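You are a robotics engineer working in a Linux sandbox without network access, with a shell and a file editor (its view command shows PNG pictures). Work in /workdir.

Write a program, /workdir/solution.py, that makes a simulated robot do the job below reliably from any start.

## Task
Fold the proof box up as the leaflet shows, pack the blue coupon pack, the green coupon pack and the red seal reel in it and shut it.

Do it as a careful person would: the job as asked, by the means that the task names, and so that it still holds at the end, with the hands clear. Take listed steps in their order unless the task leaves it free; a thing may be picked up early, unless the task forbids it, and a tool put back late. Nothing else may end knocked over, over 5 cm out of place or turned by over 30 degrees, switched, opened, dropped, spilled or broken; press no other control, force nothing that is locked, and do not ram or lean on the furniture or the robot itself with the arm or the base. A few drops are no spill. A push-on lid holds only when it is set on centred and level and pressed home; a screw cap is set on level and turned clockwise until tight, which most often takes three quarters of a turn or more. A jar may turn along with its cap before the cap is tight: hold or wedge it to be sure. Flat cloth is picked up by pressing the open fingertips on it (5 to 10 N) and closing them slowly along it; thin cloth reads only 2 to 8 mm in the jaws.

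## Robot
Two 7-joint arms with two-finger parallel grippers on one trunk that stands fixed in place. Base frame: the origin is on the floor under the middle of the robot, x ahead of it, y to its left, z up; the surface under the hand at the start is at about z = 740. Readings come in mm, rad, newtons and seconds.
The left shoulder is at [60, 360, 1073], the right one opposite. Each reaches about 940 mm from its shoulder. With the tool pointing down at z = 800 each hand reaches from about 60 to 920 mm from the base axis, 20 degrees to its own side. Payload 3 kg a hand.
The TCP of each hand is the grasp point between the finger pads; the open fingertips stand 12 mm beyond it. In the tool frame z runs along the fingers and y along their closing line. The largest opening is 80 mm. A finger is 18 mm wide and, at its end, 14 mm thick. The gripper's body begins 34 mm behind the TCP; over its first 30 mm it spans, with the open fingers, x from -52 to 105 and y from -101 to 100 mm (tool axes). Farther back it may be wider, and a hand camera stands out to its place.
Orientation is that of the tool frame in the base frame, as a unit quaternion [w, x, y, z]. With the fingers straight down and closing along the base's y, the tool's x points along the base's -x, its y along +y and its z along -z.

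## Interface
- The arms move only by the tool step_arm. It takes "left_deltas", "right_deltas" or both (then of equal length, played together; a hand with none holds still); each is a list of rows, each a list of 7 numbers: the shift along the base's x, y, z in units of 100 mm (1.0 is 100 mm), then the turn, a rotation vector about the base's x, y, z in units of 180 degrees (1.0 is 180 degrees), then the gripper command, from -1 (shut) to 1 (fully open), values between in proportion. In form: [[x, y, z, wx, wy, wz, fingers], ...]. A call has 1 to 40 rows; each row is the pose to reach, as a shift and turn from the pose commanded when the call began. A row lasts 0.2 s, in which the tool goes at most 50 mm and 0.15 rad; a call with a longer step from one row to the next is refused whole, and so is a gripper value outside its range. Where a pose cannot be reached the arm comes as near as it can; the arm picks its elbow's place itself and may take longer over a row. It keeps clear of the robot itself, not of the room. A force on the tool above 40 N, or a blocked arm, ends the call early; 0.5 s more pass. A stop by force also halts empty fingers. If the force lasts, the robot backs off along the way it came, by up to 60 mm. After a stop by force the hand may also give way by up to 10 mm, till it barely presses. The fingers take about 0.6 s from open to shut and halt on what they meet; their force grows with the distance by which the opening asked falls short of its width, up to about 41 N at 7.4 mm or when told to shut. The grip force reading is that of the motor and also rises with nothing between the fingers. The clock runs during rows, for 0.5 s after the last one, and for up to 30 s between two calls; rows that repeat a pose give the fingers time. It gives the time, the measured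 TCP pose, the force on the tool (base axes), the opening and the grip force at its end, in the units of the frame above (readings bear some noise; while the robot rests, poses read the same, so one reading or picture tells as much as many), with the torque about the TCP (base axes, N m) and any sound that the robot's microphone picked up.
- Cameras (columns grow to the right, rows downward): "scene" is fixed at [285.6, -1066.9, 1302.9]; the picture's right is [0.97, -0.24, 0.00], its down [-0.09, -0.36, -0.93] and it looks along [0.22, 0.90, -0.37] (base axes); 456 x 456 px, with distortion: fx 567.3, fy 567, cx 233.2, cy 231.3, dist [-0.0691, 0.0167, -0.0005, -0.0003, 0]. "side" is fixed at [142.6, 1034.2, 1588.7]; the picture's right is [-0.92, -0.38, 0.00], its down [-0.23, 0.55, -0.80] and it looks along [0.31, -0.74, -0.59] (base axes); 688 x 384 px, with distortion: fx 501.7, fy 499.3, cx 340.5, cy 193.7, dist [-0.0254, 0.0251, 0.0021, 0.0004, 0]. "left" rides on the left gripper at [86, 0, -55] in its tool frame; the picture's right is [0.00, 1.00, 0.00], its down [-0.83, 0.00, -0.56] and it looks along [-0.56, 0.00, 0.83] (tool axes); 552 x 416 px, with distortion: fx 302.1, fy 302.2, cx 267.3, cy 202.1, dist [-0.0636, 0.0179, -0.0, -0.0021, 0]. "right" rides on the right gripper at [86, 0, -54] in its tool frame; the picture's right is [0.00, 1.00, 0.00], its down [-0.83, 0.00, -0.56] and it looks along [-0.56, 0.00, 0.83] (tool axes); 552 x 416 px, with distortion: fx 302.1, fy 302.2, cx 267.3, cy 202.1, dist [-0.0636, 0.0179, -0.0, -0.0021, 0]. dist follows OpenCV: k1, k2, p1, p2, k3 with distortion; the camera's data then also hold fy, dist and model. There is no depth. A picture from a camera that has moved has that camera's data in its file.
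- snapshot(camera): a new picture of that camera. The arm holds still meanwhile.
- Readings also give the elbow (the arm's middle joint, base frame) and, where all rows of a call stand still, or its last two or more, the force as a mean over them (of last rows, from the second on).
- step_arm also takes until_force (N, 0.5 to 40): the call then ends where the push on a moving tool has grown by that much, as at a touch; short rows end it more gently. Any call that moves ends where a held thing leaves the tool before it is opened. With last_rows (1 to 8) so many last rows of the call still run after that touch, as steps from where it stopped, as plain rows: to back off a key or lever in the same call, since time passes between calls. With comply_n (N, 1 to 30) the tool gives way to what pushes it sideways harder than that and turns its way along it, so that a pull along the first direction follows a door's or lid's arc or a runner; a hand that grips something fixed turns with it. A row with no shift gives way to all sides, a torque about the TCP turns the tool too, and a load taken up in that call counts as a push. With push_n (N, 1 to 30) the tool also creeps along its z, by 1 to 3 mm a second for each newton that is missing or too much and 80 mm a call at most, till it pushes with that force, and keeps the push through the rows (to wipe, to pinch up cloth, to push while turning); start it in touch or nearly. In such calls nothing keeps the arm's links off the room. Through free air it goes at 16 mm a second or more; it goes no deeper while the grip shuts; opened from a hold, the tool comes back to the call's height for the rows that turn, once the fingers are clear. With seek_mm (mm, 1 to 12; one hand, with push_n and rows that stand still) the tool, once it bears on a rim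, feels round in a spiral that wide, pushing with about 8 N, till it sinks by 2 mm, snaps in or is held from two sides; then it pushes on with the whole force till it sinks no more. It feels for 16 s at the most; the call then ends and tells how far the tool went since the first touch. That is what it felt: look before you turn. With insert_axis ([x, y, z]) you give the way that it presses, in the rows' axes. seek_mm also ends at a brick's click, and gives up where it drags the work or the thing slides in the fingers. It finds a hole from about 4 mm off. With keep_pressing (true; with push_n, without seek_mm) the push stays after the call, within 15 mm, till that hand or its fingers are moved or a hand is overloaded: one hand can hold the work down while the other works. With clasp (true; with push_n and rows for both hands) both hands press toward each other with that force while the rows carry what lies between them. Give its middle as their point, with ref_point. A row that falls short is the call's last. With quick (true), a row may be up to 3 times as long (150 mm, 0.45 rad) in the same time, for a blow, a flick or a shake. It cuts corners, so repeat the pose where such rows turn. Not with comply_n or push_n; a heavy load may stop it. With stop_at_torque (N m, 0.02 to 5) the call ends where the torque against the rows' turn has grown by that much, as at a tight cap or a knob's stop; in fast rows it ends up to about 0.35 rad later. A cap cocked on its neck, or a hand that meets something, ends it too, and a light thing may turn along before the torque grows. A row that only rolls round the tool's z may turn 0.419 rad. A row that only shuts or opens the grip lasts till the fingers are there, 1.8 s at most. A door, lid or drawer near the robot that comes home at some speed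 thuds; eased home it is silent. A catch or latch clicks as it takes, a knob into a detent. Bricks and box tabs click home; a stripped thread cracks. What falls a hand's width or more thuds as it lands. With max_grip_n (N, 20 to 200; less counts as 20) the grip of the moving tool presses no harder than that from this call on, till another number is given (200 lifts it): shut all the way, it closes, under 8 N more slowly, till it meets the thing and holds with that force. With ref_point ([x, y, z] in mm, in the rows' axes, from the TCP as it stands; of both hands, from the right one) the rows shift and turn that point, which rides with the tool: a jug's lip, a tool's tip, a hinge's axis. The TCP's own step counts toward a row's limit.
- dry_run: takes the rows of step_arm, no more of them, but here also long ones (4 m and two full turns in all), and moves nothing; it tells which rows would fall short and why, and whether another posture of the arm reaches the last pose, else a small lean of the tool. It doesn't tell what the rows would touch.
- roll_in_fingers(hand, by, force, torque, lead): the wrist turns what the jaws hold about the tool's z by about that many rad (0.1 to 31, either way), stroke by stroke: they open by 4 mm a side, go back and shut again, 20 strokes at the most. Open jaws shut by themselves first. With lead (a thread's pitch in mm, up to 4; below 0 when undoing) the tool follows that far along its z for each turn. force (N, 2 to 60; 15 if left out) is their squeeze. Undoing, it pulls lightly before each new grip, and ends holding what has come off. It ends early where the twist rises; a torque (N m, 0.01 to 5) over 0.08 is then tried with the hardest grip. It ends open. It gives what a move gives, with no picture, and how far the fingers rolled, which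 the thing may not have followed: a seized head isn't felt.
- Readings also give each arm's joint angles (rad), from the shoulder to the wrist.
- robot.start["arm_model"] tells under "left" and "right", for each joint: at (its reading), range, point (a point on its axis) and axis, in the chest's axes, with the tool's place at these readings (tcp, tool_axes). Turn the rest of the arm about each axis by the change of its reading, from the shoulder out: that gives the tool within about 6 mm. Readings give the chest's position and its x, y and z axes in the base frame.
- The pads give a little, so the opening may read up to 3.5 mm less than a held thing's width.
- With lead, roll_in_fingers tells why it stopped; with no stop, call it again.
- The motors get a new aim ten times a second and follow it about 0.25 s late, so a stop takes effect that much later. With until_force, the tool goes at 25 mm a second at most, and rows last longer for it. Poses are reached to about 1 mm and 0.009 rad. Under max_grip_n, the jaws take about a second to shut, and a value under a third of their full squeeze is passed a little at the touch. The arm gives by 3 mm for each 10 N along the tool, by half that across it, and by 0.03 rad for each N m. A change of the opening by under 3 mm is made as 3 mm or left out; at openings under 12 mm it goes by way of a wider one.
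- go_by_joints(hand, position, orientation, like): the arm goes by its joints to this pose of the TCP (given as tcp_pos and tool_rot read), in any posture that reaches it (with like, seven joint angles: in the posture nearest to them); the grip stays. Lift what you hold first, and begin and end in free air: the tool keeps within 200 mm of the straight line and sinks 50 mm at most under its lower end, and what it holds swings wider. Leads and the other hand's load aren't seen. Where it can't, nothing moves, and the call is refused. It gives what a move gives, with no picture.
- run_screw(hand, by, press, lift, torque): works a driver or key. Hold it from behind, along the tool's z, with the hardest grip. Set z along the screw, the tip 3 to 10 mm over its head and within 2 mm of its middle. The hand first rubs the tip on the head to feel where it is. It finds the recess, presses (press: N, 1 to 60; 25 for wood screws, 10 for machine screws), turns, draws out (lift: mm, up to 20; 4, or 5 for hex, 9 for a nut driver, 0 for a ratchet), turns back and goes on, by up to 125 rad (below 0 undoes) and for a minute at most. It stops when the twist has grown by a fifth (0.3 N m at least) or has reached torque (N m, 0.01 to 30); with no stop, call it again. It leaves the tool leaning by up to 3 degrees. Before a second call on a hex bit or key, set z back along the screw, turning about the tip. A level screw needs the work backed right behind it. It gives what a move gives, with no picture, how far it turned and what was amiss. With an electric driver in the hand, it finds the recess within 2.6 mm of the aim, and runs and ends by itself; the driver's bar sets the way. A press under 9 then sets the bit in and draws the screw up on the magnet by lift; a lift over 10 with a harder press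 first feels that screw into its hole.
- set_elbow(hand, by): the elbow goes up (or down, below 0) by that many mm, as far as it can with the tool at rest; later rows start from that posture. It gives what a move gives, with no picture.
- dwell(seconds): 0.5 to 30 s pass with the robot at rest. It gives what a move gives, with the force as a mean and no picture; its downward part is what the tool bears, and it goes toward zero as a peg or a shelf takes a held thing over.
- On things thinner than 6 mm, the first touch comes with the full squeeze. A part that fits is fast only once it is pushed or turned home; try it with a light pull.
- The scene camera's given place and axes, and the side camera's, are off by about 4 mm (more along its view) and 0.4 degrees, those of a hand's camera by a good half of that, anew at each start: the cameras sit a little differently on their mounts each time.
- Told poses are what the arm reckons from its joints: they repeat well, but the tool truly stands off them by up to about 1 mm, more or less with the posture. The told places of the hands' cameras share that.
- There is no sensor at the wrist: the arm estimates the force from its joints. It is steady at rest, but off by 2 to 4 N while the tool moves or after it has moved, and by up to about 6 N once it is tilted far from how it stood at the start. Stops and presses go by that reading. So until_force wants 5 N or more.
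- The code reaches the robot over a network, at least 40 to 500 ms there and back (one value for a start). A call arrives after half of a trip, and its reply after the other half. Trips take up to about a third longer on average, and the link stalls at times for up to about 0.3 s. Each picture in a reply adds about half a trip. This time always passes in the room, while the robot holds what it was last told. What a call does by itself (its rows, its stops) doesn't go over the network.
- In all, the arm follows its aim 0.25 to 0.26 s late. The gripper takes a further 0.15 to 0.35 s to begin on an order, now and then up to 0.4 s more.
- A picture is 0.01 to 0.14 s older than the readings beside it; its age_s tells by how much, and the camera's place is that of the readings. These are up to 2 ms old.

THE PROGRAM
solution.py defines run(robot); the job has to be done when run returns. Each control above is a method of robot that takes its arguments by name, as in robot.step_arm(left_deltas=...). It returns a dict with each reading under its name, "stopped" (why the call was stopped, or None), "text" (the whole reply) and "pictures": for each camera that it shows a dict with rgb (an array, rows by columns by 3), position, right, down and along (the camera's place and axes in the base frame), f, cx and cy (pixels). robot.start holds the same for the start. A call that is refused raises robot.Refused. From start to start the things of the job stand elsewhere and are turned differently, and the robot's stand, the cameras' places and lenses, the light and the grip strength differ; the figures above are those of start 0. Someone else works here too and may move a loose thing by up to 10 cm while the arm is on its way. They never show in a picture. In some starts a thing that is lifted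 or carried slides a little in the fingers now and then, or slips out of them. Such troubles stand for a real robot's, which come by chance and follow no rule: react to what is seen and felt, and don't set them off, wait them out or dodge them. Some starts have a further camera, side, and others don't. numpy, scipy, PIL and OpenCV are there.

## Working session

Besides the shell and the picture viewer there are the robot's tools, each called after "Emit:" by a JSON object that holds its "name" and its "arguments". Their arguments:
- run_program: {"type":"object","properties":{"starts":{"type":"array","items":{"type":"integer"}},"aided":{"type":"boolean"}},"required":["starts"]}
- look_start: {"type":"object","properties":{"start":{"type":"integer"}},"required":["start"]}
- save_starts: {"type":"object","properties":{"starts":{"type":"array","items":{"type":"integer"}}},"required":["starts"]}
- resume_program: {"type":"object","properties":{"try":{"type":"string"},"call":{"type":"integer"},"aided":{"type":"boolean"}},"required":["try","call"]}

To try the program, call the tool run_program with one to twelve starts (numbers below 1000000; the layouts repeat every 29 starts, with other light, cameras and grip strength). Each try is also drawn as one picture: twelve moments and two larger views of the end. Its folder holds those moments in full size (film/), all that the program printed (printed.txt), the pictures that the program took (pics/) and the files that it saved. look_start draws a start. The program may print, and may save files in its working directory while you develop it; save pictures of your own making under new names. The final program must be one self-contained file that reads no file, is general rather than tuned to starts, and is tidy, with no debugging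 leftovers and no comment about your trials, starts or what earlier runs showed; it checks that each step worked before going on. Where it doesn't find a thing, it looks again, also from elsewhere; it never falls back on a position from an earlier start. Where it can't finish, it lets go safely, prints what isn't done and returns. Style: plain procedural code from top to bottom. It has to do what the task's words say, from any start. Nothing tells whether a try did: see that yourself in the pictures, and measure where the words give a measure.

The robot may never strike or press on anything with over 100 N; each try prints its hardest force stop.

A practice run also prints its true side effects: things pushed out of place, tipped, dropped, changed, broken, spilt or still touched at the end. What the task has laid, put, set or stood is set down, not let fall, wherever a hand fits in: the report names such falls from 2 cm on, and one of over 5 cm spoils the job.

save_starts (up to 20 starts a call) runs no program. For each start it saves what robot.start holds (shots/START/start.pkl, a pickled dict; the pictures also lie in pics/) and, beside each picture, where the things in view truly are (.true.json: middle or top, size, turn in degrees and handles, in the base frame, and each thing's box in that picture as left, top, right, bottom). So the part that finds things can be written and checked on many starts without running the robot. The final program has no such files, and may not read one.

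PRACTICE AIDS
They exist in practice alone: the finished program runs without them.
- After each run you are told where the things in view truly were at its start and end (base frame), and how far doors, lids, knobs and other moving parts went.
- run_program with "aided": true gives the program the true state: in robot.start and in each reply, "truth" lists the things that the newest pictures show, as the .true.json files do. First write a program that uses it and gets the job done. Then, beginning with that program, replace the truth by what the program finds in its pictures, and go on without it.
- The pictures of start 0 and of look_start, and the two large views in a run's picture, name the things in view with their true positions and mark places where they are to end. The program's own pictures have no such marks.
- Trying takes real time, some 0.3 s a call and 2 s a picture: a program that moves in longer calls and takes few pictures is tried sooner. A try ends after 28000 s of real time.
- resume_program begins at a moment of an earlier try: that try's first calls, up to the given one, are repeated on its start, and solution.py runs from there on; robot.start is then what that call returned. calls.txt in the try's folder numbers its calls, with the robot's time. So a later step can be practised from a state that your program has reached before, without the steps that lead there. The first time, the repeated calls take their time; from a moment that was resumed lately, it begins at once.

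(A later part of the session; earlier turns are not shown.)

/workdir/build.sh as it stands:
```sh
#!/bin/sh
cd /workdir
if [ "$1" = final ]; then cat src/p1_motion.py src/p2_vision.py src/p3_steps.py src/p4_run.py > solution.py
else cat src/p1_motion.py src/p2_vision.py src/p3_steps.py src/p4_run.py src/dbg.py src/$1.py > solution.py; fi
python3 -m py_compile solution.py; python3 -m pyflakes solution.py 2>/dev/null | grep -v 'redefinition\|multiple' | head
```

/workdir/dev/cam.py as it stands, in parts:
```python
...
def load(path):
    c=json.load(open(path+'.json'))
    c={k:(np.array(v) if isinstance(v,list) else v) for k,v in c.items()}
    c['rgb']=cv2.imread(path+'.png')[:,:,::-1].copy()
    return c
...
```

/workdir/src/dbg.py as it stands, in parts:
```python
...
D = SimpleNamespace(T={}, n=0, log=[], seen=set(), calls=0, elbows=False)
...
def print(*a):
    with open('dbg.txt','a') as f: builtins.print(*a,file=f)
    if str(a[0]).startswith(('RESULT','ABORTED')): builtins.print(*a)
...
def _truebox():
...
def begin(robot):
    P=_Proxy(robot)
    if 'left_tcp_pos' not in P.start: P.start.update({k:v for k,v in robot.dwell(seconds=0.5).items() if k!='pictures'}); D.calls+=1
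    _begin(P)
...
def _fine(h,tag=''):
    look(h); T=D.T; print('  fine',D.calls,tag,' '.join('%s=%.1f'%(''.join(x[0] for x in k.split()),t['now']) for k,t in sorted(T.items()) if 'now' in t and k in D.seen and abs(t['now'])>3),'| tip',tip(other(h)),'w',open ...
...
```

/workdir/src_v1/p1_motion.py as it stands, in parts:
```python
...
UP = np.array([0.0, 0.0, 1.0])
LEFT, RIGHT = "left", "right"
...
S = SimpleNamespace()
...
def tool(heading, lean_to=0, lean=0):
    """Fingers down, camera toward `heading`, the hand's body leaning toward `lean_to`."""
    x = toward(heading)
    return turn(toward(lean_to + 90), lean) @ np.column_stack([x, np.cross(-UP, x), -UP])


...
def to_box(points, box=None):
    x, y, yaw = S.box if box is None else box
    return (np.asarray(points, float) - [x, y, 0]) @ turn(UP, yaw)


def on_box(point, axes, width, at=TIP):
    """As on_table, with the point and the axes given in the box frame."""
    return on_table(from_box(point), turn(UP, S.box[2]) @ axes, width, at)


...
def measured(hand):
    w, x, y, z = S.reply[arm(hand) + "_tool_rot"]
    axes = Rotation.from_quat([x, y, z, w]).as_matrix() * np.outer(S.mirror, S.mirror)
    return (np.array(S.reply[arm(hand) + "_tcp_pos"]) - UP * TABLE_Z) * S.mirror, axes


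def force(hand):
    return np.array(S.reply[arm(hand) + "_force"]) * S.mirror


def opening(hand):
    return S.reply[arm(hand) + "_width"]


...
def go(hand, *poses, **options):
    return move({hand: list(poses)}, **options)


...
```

Emit:
{"name": "resume_program", "arguments": {"try": "runs/125_start137", "call": 204, "aided": true}}

```text
start 137: the program ran to its end; ended at 411 s after 20 calls; force stops 0; side effects: proof box front is still touched; proof box inner is still touched; picture: runs/128_start137/film.png
truly, at the start (base frame, mm): proof box middle [426.0, -175.0, 741.0], turned -9.0 degrees; blue coupon pack middle [400.0, 258.0, 750.0], turned -104.0 degrees; proof box inside top [427.0, -173.0, 743.0], turned -9.0 degrees; green coupon pack middle [611.0, 285.0, 750.0], turned 125.0 degrees; red seal reel middle [553.0, -418.0, 751.0], turned -169.0 degrees; proof box wall top middle [406.0, -311.0, 741.0], turned to -0.0 degrees (shut 90.0, open 0.0); proof box front wall middle [410.0, -284.0, 741.0], turned to -0.0 degrees (shut 90.0, open 0.0); proof box inner wall middle [402.0, -338.0, 741.0], turned to 0.0 degrees (shut 90.0, open 0.0); proof box lid flap middle [474.0, 139.0, 741.0], turned to 0.0 degrees (shut 90.0, open 0.0); proof box right front ear middle [524.0, -303.0, 741.0], turned to -0.0 degrees (shut 90.0, open 0.0); proof box left front ear middle [295.0, -269.0, 741.0], turned to -0.0 degrees (shut 90.0, open 0.0); proof box lid middle [459.0, 39.0, 741.0], turned to 0.0 degrees (shut 90.0, open 0.0); proof box right side middle [541.0, -192.0, 741.0], turned to 0.0 degrees (shut 90.0, open 0.0); proof box right lid wing middle [564.0, 27.0, 741.0], turned to 0.0 degrees (shut 90.0, open 0.0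); proof box left side middle [312.0, -157.0, 741.0], turned to 0.0 degrees (shut 90.0, open 0.0); proof box left lid wing middle [355.0, 58.0, 741.0], turned to 0.0 degrees (shut 90.0, open 0.0)
truly, at the end (base frame, mm): proof box middle [502.0, -119.0, 742.0], turned -2.0 degrees; blue coupon pack middle [400.0, 326.0, 750.0], turned -104.0 degrees; proof box inside top [502.0, -117.0, 743.0], turned -2.0 degrees; green coupon pack middle [606.0, 330.0, 750.0], turned 124.0 degrees; red seal reel middle [553.0, -418.0, 751.0], turned -169.0 degrees; proof box inner wall middle [499.0, -194.0, 768.0], turned to 91.2 degrees (shut 90.0, open 0.0); proof box front wall middle [499.0, -206.0, 766.0], turned to 89.2 degrees (shut 90.0, open 0.0); proof box lid middle [508.0, 97.0, 742.0], turned to -0.0 degrees (shut 90.0, open 0.0); proof box wall top middle [499.0, -203.0, 791.0], turned to 77.1 degrees (shut 90.0, open 0.0); proof box left front ear middle [436.0, -200.0, 767.0], turned to 89.7 degrees (shut 90.0, open 0.0); proof box right front ear middle [562.0, -204.0, 766.0], turned to 89.6 degrees (shut 90.0, open 0.0); proof box back wall middle [505.0, -8.0, 741.0], turned to 0.2 degrees (shut 90.0, open 0.0); proof box left lid wing middle [403.0, 103.0, 742.0], turned to 0.2 degrees (shut 90.0, open 0.0); proof box right lid wing middle [614.0, 97.0, 742.0], turned to 0.1 degrees (shut 90.0, open 0.0); proof box lid flap middle [511.0, 198.0, 742.0], turned to 0.2 degrees (shut 90.0, open 0.0); proof box left side middle [410.0, -116.0, 766.0], turned to 88.5 degrees (shut 90.0, open 0.0)
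truly, parts that move: proof box wall top turns from 90 (shut) to 0 (open) degrees: -0 at the start, -0 to 96.7 on the way, 77.1 at the end; proof box front wall turns from 90 (shut) to 0 (open) degrees: -0 at the start, -0 to 91.5 on the way, 89.2 at the end; proof box inner wall turns from 90 (shut) to 0 (open) degrees: 0 at the start, 0 to 91.2 on the way, 91.2 at the end; proof box lid flap turns from 90 (shut) to 0 (open) degrees: 0 at the start, 0 to 0.2 on the way, 0.2 at the end; proof box right front ear turns from 90 (shut) to 0 (open) degrees: -0 at the start, -0 to 103.2 on the way, 89.6 at the end; proof box left front ear turns from 90 (shut) to 0 (open) degrees: -0 at the start, -0 to 100.7 on the way, 89.7 at the end; proof box lid turns from 90 (shut) to 0 (open) degrees: 0 at the start, 0 to 0.1 on the way, -0 at the end; proof box right side turns from 90 (shut) to 0 (open) degrees: 0 at the start, 0 to 90 on the way, 89.8 at the end
```

```bash
cd /workdir && cut -c1-220 runs/128_start137/dbg.txt
```

```text
  fine 205 now fw=88.5 iw=55.3 lfe=89.5 ls=90.0 rfe=89.5 rs=90.0 wt=96.6 | tip [  0.4 -76.4  16.3] w 27.8 1.3 [-2.2  3.9  1.3] clicks 0
    [ 501.7 -116.4   -1.7] 0 [-4.9 -0.5 21.4] [('inner wall', array([-82.9,  49. ]), array([-70.9,  28. ])), ('front wall', array([-87.9,   1. ]), array([-88.9,  26. ]))]
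  fine 208 letup fw=88.5 iw=55.1 lfe=89.5 ls=90.0 rfe=89.5 rs=90.0 wt=96.7 | tip [  1.2 -77.3  16.1] w 27.8 1.8 [-2.2  2.   3.1] clicks 0
    [ 502.1 -117.6   -1.5] 0 [ 0.3 -1.1 -0.3] [('inner wall', array([-83.9,  49. ]), array([-71.9,  28. ])), ('front wall', array([-88.8,   1. ]), array([-89.8,  26. ]))]
  fine 211 down fw=88.4 iw=53.7 lfe=89.5 ls=89.9 rfe=89.5 rs=89.9 wt=96.2 | tip [  0.9 -74.7   7.4] w 32.9 2.4 [-0.6  2.   0.7] clicks 0
    [ 502.  -117.6   -1.7] 0 [ 0.1 -1.1 -0.3] [('inner wall', array([-83.9,  49. ]), array([-70.9,  29. ])), ('front wall', array([-88.9,   2. ]), array([-89.9,  26. ]))]
  fine 214 28 fw=88.6 iw=61.3 lfe=89.5 ls=89.7 rfe=89.5 rs=89.8 wt=94.8 | tip [  1.2 -75.5   7.8] w 28.6 2.6 [-1.8  2.1 -0.9] clicks 0
    [ 502.  -116.6   -1.7] 0 [ 0.2 -0.9 -0.2] [('inner wall', array([-82.9,  49. ]), array([-71.9,  28. ])), ('front wall', array([-87.9,   2. ]), array([-88.9,  26. ]))]
  fine 217 23 fw=88.7 iw=64.9 lfe=89.5 ls=89.8 rfe=89.5 rs=89.8 wt=94.8 | tip [  0.6 -78.4   8. ] w 25.4 9.2 [-0.8  1.1  1.3] clicks 0
    [ 501.7 -117.6   -1.7] 0 [ 0.3 -1.1 -0.3] [('inner wall', array([-82.9,  50. ]), array([-74.9,  28. ])), ('front wall', array([-88.9,   2. ]), array([-89.9,  26. ]))]
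  fine 220 18 fw=88.7 iw=78.0 lfe=89.5 ls=88.9 rfe=89.5 wt=85.8 | tip [  0.9 -81.    8.3] w 21.8 15.7 [-0.6  1.3  2.9] clicks 0
    [ 501.7 -118.6   -1.8] 0 [ 0.3 -1.1 -0.2] [('inner wall', array([-84.9,  51. ]), array([-77.9,  28. ])), ('front wall', array([-89.9,   2. ]), array([-90.9,  26. ]))]
  fine 223 14 fw=89.2 iw=90.8 lfe=89.7 ls=88.5 rfe=89.6 wt=77.4 | tip [  0.9 -83.2   8.6] w 18.2 13.5 [-1.7 -0.5  1.4] clicks 0
    [ 501.7 -119.    -1.8] 0 [ 0.3 -1.1 -0.3] [('inner wall', array([-84.9,  52. ]), array([-78.9,  28. ])), ('front wall', array([-90.9,   2. ]), array([-90.9,  26. ]))]
```

```bash
cd /workdir && cat > src/t3.py <<'E'
def run(robot):
    D.calls=206; begin(robot); st=pickle.load(open(f'/workdir/runs/125_start137/states.pkl','rb'))[193]; st.pop('aim'); vars(S).update(st)
    S.aim={h:(*measured(h),opening(h)) for h in (LEFT,RIGHT)}
    def rep(tag):
        _fine(LEFT,tag); S.robot.snapshot(camera='scene'); print('   ',_truebox(),D.T['proof box'].get('tilt'),force(LEFT),[(n,to_box((np.array(t['pivot'])-UP*740)*S.mirror)[1:],to_box((np.array(t['centre'])-UP*740)*S.mirror)[1:]) for n,t in D.T.items() if n in('inner wall','front wall')])
    def pose(y, height, width, lean=0):
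        return on_box((0, y, height), tool(180, 270, lean), width, (0, width / 2, 12))
    rep('now')
    go(RIGHT, *[pose(width - 89, 8.5, width) for width in (28, 28, 23, 23, 18, 18, 14, 14)]); rep('closed')
E
./build.sh t3
```

```text
(no output)
```

Emit:
{"name": "resume_program", "arguments": {"try": "runs/125_start137", "call": 206, "aided": true}}

```text
start 137: the program ran to its end; ended at 402 s after 5 calls; force stops 0; side effects: proof box is still touched; proof box front is still touched; proof box inner is still touched; proof box lid is still touched; proof box roll is still touched; picture: runs/129_start137/film.png
truly, at the start (base frame, mm): proof box middle [426.0, -175.0, 741.0], turned -9.0 degrees; blue coupon pack middle [400.0, 258.0, 750.0], turned -104.0 degrees; proof box inside top [427.0, -173.0, 743.0], turned -9.0 degrees; green coupon pack middle [611.0, 285.0, 750.0], turned 125.0 degrees; red seal reel middle [553.0, -418.0, 751.0], turned -169.0 degrees; proof box wall top middle [406.0, -311.0, 741.0], turned to -0.0 degrees (shut 90.0, open 0.0); proof box front wall middle [410.0, -284.0, 741.0], turned to -0.0 degrees (shut 90.0, open 0.0); proof box inner wall middle [402.0, -338.0, 741.0], turned to 0.0 degrees (shut 90.0, open 0.0); proof box lid flap middle [474.0, 139.0, 741.0], turned to 0.0 degrees (shut 90.0, open 0.0); proof box right front ear middle [524.0, -303.0, 741.0], turned to -0.0 degrees (shut 90.0, open 0.0); proof box left front ear middle [295.0, -269.0, 741.0], turned to -0.0 degrees (shut 90.0, open 0.0); proof box lid middle [459.0, 39.0, 741.0], turned to 0.0 degrees (shut 90.0, open 0.0); proof box right side middle [541.0, -192.0, 741.0], turned to 0.0 degrees (shut 90.0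, open 0.0); proof box right lid wing middle [564.0, 27.0, 741.0], turned to 0.0 degrees (shut 90.0, open 0.0); proof box left side middle [312.0, -157.0, 741.0], turned to 0.0 degrees (shut 90.0, open 0.0); proof box left lid wing middle [355.0, 58.0, 741.0], turned to 0.0 degrees (shut 90.0, open 0.0)
truly, at the end (base frame, mm): proof box middle [501.0, -124.0, 750.0], turned -2.0 degrees; blue coupon pack middle [400.0, 326.0, 750.0], turned -104.0 degrees; proof box inside top [501.0, -123.0, 752.0], turned -2.0 degrees; red seal reel middle [553.0, -418.0, 751.0], turned -169.0 degrees; proof box inner wall middle [499.0, -194.0, 778.0], turned to 68.3 degrees (shut 90.0, open 0.0); proof box front wall middle [498.0, -214.0, 768.0], turned to 86.0 degrees (shut 90.0, open 0.0); proof box lid middle [507.0, 91.0, 749.0], turned to -1.6 degrees (shut 90.0, open 0.0); proof box wall top middle [498.0, -214.0, 793.0], turned to 73.7 degrees (shut 90.0, open 0.0); proof box left front ear middle [436.0, -207.0, 768.0], turned to 89.4 degrees (shut 90.0, open 0.0); proof box right front ear middle [560.0, -211.0, 768.0], turned to 89.4 degrees (shut 90.0, open 0.0); proof box back wall middle [504.0, -14.0, 756.0], turned to -6.8 degrees (shut 90.0, open 0.0); proof box right lid wing middle [613.0, 91.0, 748.0], turned to 0.1 degrees (shut 90.0, open 0.0); proof box left lid wing middle [402.0, 98.0, 749.0], turned to 0.2 degrees (shut 90.0, open 0.0); proof box left side middle [409.0, -123.0, 775.0], turned to 89.6 degrees (shut 90.0, open 0.0); proof box right side middle [592.0, -129.0, 774.0], turned to 89.7 degrees (shut 90.0, open 0.0); proof box right back ear middle [568.0, -47.0, 780.0], turned to 94.7 degrees (shut 90.0, open 0.0)
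truly, parts that move: proof box wall top turns from 90 (shut) to 0 (open) degrees: -0 at the start, -0 to 96.7 on the way, 73.7 at the end; proof box front wall turns from 90 (shut) to 0 (open) degrees: -0 at the start, -0 to 88.5 on the way, 86 at the end; proof box inner wall turns from 90 (shut) to 0 (open) degrees: 0 at the start, 0 to 68.3 on the way, 68.3 at the end; proof box lid flap turns from 90 (shut) to 0 (open) degrees: 0 at the start, 0 to 1.3 on the way, 1.3 at the end; proof box right front ear turns from 90 (shut) to 0 (open) degrees: -0 at the start, -0 to 89.5 on the way, 89.4 at the end; proof box left front ear turns from 90 (shut) to 0 (open) degrees: -0 at the start, -0 to 89.5 on the way, 89.4 at the end; proof box lid turns from 90 (shut) to 0 (open) degrees: 0 at the start, -1.9 to 0.1 on the way, -1.6 at the end; proof box right side turns from 90 (shut) to 0 (open) degrees: 0 at the start, 0 to 90 on the way, 89.7 at the end
```

```bash
cd /workdir && cut -c1-220 runs/129_start137/dbg.txt
```

```text
  fine 207 now bw=-4.8 fw=86.2 iw=61.3 lfe=89.4 ls=89.6 rfe=89.4 rs=89.7 wt=78.9 | tip [  1.2 -75.    6.8] w 38.9 18.3 [-0.7  1.6  0.6] clicks 0
    [ 502.  -118.4   -1.8] 4 [-0.2 -2.7 -1.2] [('inner wall', array([-89.9,  51. ]), array([-71.9,  35. ])), ('front wall', array([-89.9,   2. ]), array([-92.9,  26. ]))]
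  fine 210 closed bw=-6.8 fw=86.0 iw=68.2 lfe=89.4 ls=89.6 rbe=94.7 rfe=89.4 rs=89.7 wt=73.8 | tip [  0.  -81.8   8.8] w 37.4 21.1 [-2.3 -0.2 -1.1] clicks 0
    [ 500.6 -124.2   -1.8] 4 [ 0.  -1.1  0.1] [('inner wall', array([-95.9,  54. ]), array([-78.9,  38. ])), ('front wall', array([-95.9,   4. ]), array([-98.9,  28. ]))]
```

```bash
cd /workdir && cat build.sh && wc -l src/*.py && cat src/p1_motion.py
```

```text
#!/bin/sh
cd /workdir
if [ "$1" = final ]; then cat src/p1_motion.py src/p2_vision.py src/p3_steps.py src/p4_run.py > solution.py
else cat src/p1_motion.py src/p2_vision.py src/p3_steps.py src/p4_run.py src/dbg.py src/$1.py > solution.py; fi
python3 -m py_compile solution.py; python3 -m pyflakes solution.py 2>/dev/null | grep -v 'redefinition\|multiple' | head
  156 src/dbg.py
  232 src/p1_motion.py
  350 src/p2_vision.py
  756 src/p3_steps.py
  130 src/p4_run.py
    7 src/t1.py
    2 src/t2.py
    9 src/t3.py
   17 src/t3_reopen.py
   20 src/t4.py
 1679 total
"""Folds the proof box from its flat blank, packs the coupon packs and the reel in it and shuts it.

Work frame: the base frame, moved up to the table top and mirrored if need be so that the
blank's lid lies to the left. Box frame: origin in the middle of the box's bottom, Y toward
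the lid, X away from the robot. Lengths are in mm, angles in degrees, forces in newtons.
A pose is (TCP position, tool axes, opening) in the work frame.
"""
import re
from contextlib import suppress
from types import SimpleNamespace

import cv2
import numpy as np
from scipy.optimize import least_squares
from scipy.spatial.transform import Rotation

TABLE_Z = 740.0
UP = np.array([0.0, 0.0, 1.0])
LEFT, RIGHT = "left", "right"
TIP = (0, 0, 12)
CAMERA = (86, 0, -55)
EASY_POSTURE = [0.2, 0.15, 0.2, 2.1, 0.1, 1.1, 0.4]

S = SimpleNamespace()


class Trouble(Exception):
    """A step did not go as it should."""


# ---------------------------------------------------------------- frames

def toward(angle):
    return np.array([np.cos(np.radians(angle)), np.sin(np.radians(angle)), 0.0])


def turn(axis, angle):
    return Rotation.from_rotvec(np.asarray(axis, float) * np.radians(angle)).as_matrix()


def cos_sin(angle):
    return np.cos(np.radians(angle)), np.sin(np.radians(angle))


def tool(heading, lean_to=0, lean=0):
    """Fingers down, camera toward `heading`, the hand's body leaning toward `lean_to`."""
    x = toward(heading)
    return turn(toward(lean_to + 90), lean) @ np.column_stack([x, np.cross(-UP, x), -UP])


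def on_table(point, axes, width, at=TIP):
    """The pose that puts the tool's point `at` on a point of the work frame."""
    return np.asarray(point, float) - axes @ np.asarray(at, float), axes, width


def from_box(points, box=None):
    x, y, yaw = S.box if box is None else box
    return np.asarray(points, float) @ turn(UP, yaw).T + [x, y, 0]


def to_box(points, box=None):
    x, y, yaw = S.box if box is None else box
    return (np.asarray(points, float) - [x, y, 0]) @ turn(UP, yaw)


def on_box(point, axes, width, at=TIP):
    """As on_table, with the point and the axes given in the box frame."""
    return on_table(from_box(point), turn(UP, S.box[2]) @ axes, width, at)


def arm(hand):
    """The real arm behind a hand of the work frame."""
    return hand if S.mirror[1] > 0 else other(hand)


def measured(hand):
    w, x, y, z = S.reply[arm(hand) + "_tool_rot"]
    axes = Rotation.from_quat([x, y, z, w]).as_matrix() * np.outer(S.mirror, S.mirror)
    return (np.array(S.reply[arm(hand) + "_tcp_pos"]) - UP * TABLE_Z) * S.mirror, axes


def force(hand):
    return np.array(S.reply[arm(hand) + "_force"]) * S.mirror


def opening(hand):
    return S.reply[arm(hand) + "_width"]


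def tip(hand, at=TIP):
    """Where a point of the tool is, in the box frame."""
    position, axes = measured(hand)
    return to_box(position + axes @ np.asarray(at, float))


def resync(hand):
    S.aim[hand] = (*measured(hand), S.aim[hand][2])


def shifted(hand, shift=(0, 0, 0), width=None):
    """The hand's present aim, shifted along the box's axes."""
    position, axes, now = S.aim[hand]
    return position + turn(UP, S.box[2]) @ np.asarray(shift, float), axes, now if width is None else width


def set_mirror(sign):
    widths = {arm(hand): S.aim[hand][2] for hand in S.aim}
    S.mirror = np.array([1.0, sign, 1.0])
    S.aim = {hand: (*measured(hand), widths[arm(hand)]) for hand in S.aim}


# ---------------------------------------------------------------- moves

def rows_along(ways, step, swing):
    """Cuts each hand's way into rows, so that the hands pass their waypoints together."""
    count = max(len(way) for way in ways.values())
    ways = {hand: [S.aim[hand]] + way + way[-1:] * (count - len(way)) for hand, way in ways.items()}
    rows = {hand: [] for hand in ways}
    for i in range(count):
        turns = {hand: Rotation.from_matrix(way[i + 1][1] @ way[i][1].T).as_rotvec() for hand, way in ways.items()}
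        parts = max(max(np.linalg.norm(way[i + 1][0] - way[i][0]) / step, np.linalg.norm(turns[hand]) / swing)
                    for hand, way in ways.items())
        parts = max(1, int(np.ceil(parts - 1e-6)))
        for hand, way in ways.items():
            (p0, axes, w0), (p1, _, w1) = way[i], way[i + 1]
            for t in np.arange(1, parts + 1) / parts:
                turned = Rotation.from_rotvec(turns[hand] * t).as_matrix() @ axes
                rows[hand].append((p0 + (p1 - p0) * t, turned, w0 + (w1 - w0) * t))
    return rows


def row_for(hand, pose):
    position, axes, width = pose
    spin = Rotation.from_matrix(axes @ S.aim[hand][1].T).as_rotvec() * S.mirror * S.mirror[1]
    grip = np.clip(width / 40 - 1, -1, 1)
    return [float(v) for v in (*((position - S.aim[hand][0]) * S.mirror / 100), *(spin / np.pi), grip)]


def heading_of(hand, axes):
    """Where the camera points, counted so that the wrist can turn from any one value to another."""
    least = -61 if hand == LEFT else 61
    return (np.degrees(np.arctan2(axes[1, 0], axes[0, 0])) - least) % 360 + least


def move(ways, step=40, swing=0.14, **options):
    """Plays the ways of one or both hands. Tells whether a touch that was asked for ended it."""
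    for hand, way in ways.items():
        now, then = heading_of(hand, S.aim[hand][1]), heading_of(hand, way[0][1])
        if abs(then - now) > 150:
            go(hand, (S.aim[hand][0], tool((now + then) / 2), S.aim[hand][2]))
    rows = rows_along(ways, step, swing)
    for first in range(0, max(map(len, rows.values())), 40):
        part = {hand: poses[first:first + 40] for hand, poses in rows.items()}
        deltas = {arm(hand) + "_deltas": [row_for(hand, pose) for pose in poses] for hand, poses in part.items()}
        try:
            S.reply = S.robot.step_arm(**deltas, **options)
        except S.robot.Refused as refusal:
            raise Trouble(f"a move was refused: {refusal}")
        stopped, short = S.reply["stopped"], "out of reach" in S.reply["text"]
        S.clicks += S.reply["text"].count("click")
        for hand, poses in part.items():
            S.aim[hand] = poses[-1]
            if stopped or short or "push_n" in options:
                resync(hand)
        if stopped and "as much as was asked" in stopped:
            return True
        if stopped and "left the tool" in stopped and not S.held:  # card that was squeezed has given way
            at = first + int((re.findall(r"row (\d+)", stopped) or [len(part[hand])])[0])
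            return at < len(rows[hand]) and move({hand: poses[at:] for hand, poses in rows.items()}, step, swing, **options)
        if stopped or short:
            raise Trouble(stopped or "a pose is out of reach")
    return False


def go(hand, *poses, **options):
    return move({hand: list(poses)}, **options)


def touch(hand, pose, push=6, step=1.5):
    return go(hand, pose, until_force=push, step=step)


def wait(seconds):
    S.reply = S.robot.dwell(seconds=seconds)


def grip(hand, width, **options):
    go(hand, *[shifted(hand, width=width)] * 3, **options)


def press(hand):
    """Bears down on what the hand touches, and keeps doing so while the other hand works."""
    go(hand, *[shifted(hand)] * 3, push_n=22, keep_pressing=True, insert_axis=[0, 0, -1])


def let_up(hand):
    """Ends a press. A stop by force ends it just as well."""
    with suppress(Trouble):
        go(hand, shifted(hand, UP * 17), step=5)
    resync(hand)


def rise(hand, height):
    go(hand, shifted(hand, UP * max(0, height - tip(hand)[2])))


def straighten_arms():
    """An arm that has wound itself up would swing its elbow into the other one's way."""
    for hand in (LEFT, RIGHT):
        side = arm(hand)
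        joints = S.reply[side + "_joint angles"]
        if abs(joints[0] - joints[2]) > 0.6:
            try:
                S.reply = S.robot.go_by_joints(hand=side, position=S.reply[side + "_tcp_pos"],
                                               orientation=S.reply[side + "_tool_rot"], like=EASY_POSTURE)
            except S.robot.Refused:
                with suppress(S.robot.Refused):
                    S.reply = S.robot.set_elbow(hand=side, by=250)
            resync(hand)


def viewpoint(point, heading, lean, width=80):
    """The pose with the hand's camera at a point; at a lean of 34 it looks straight down."""
    return on_table(point, tool(heading, heading + 180, lean), width, CAMERA)


def from_shoulder(hand, place):
    return np.asarray(place)[..., :2] - (60, 360 if hand == LEFT else -360)


def other(hand):
    return RIGHT if hand == LEFT else LEFT
```

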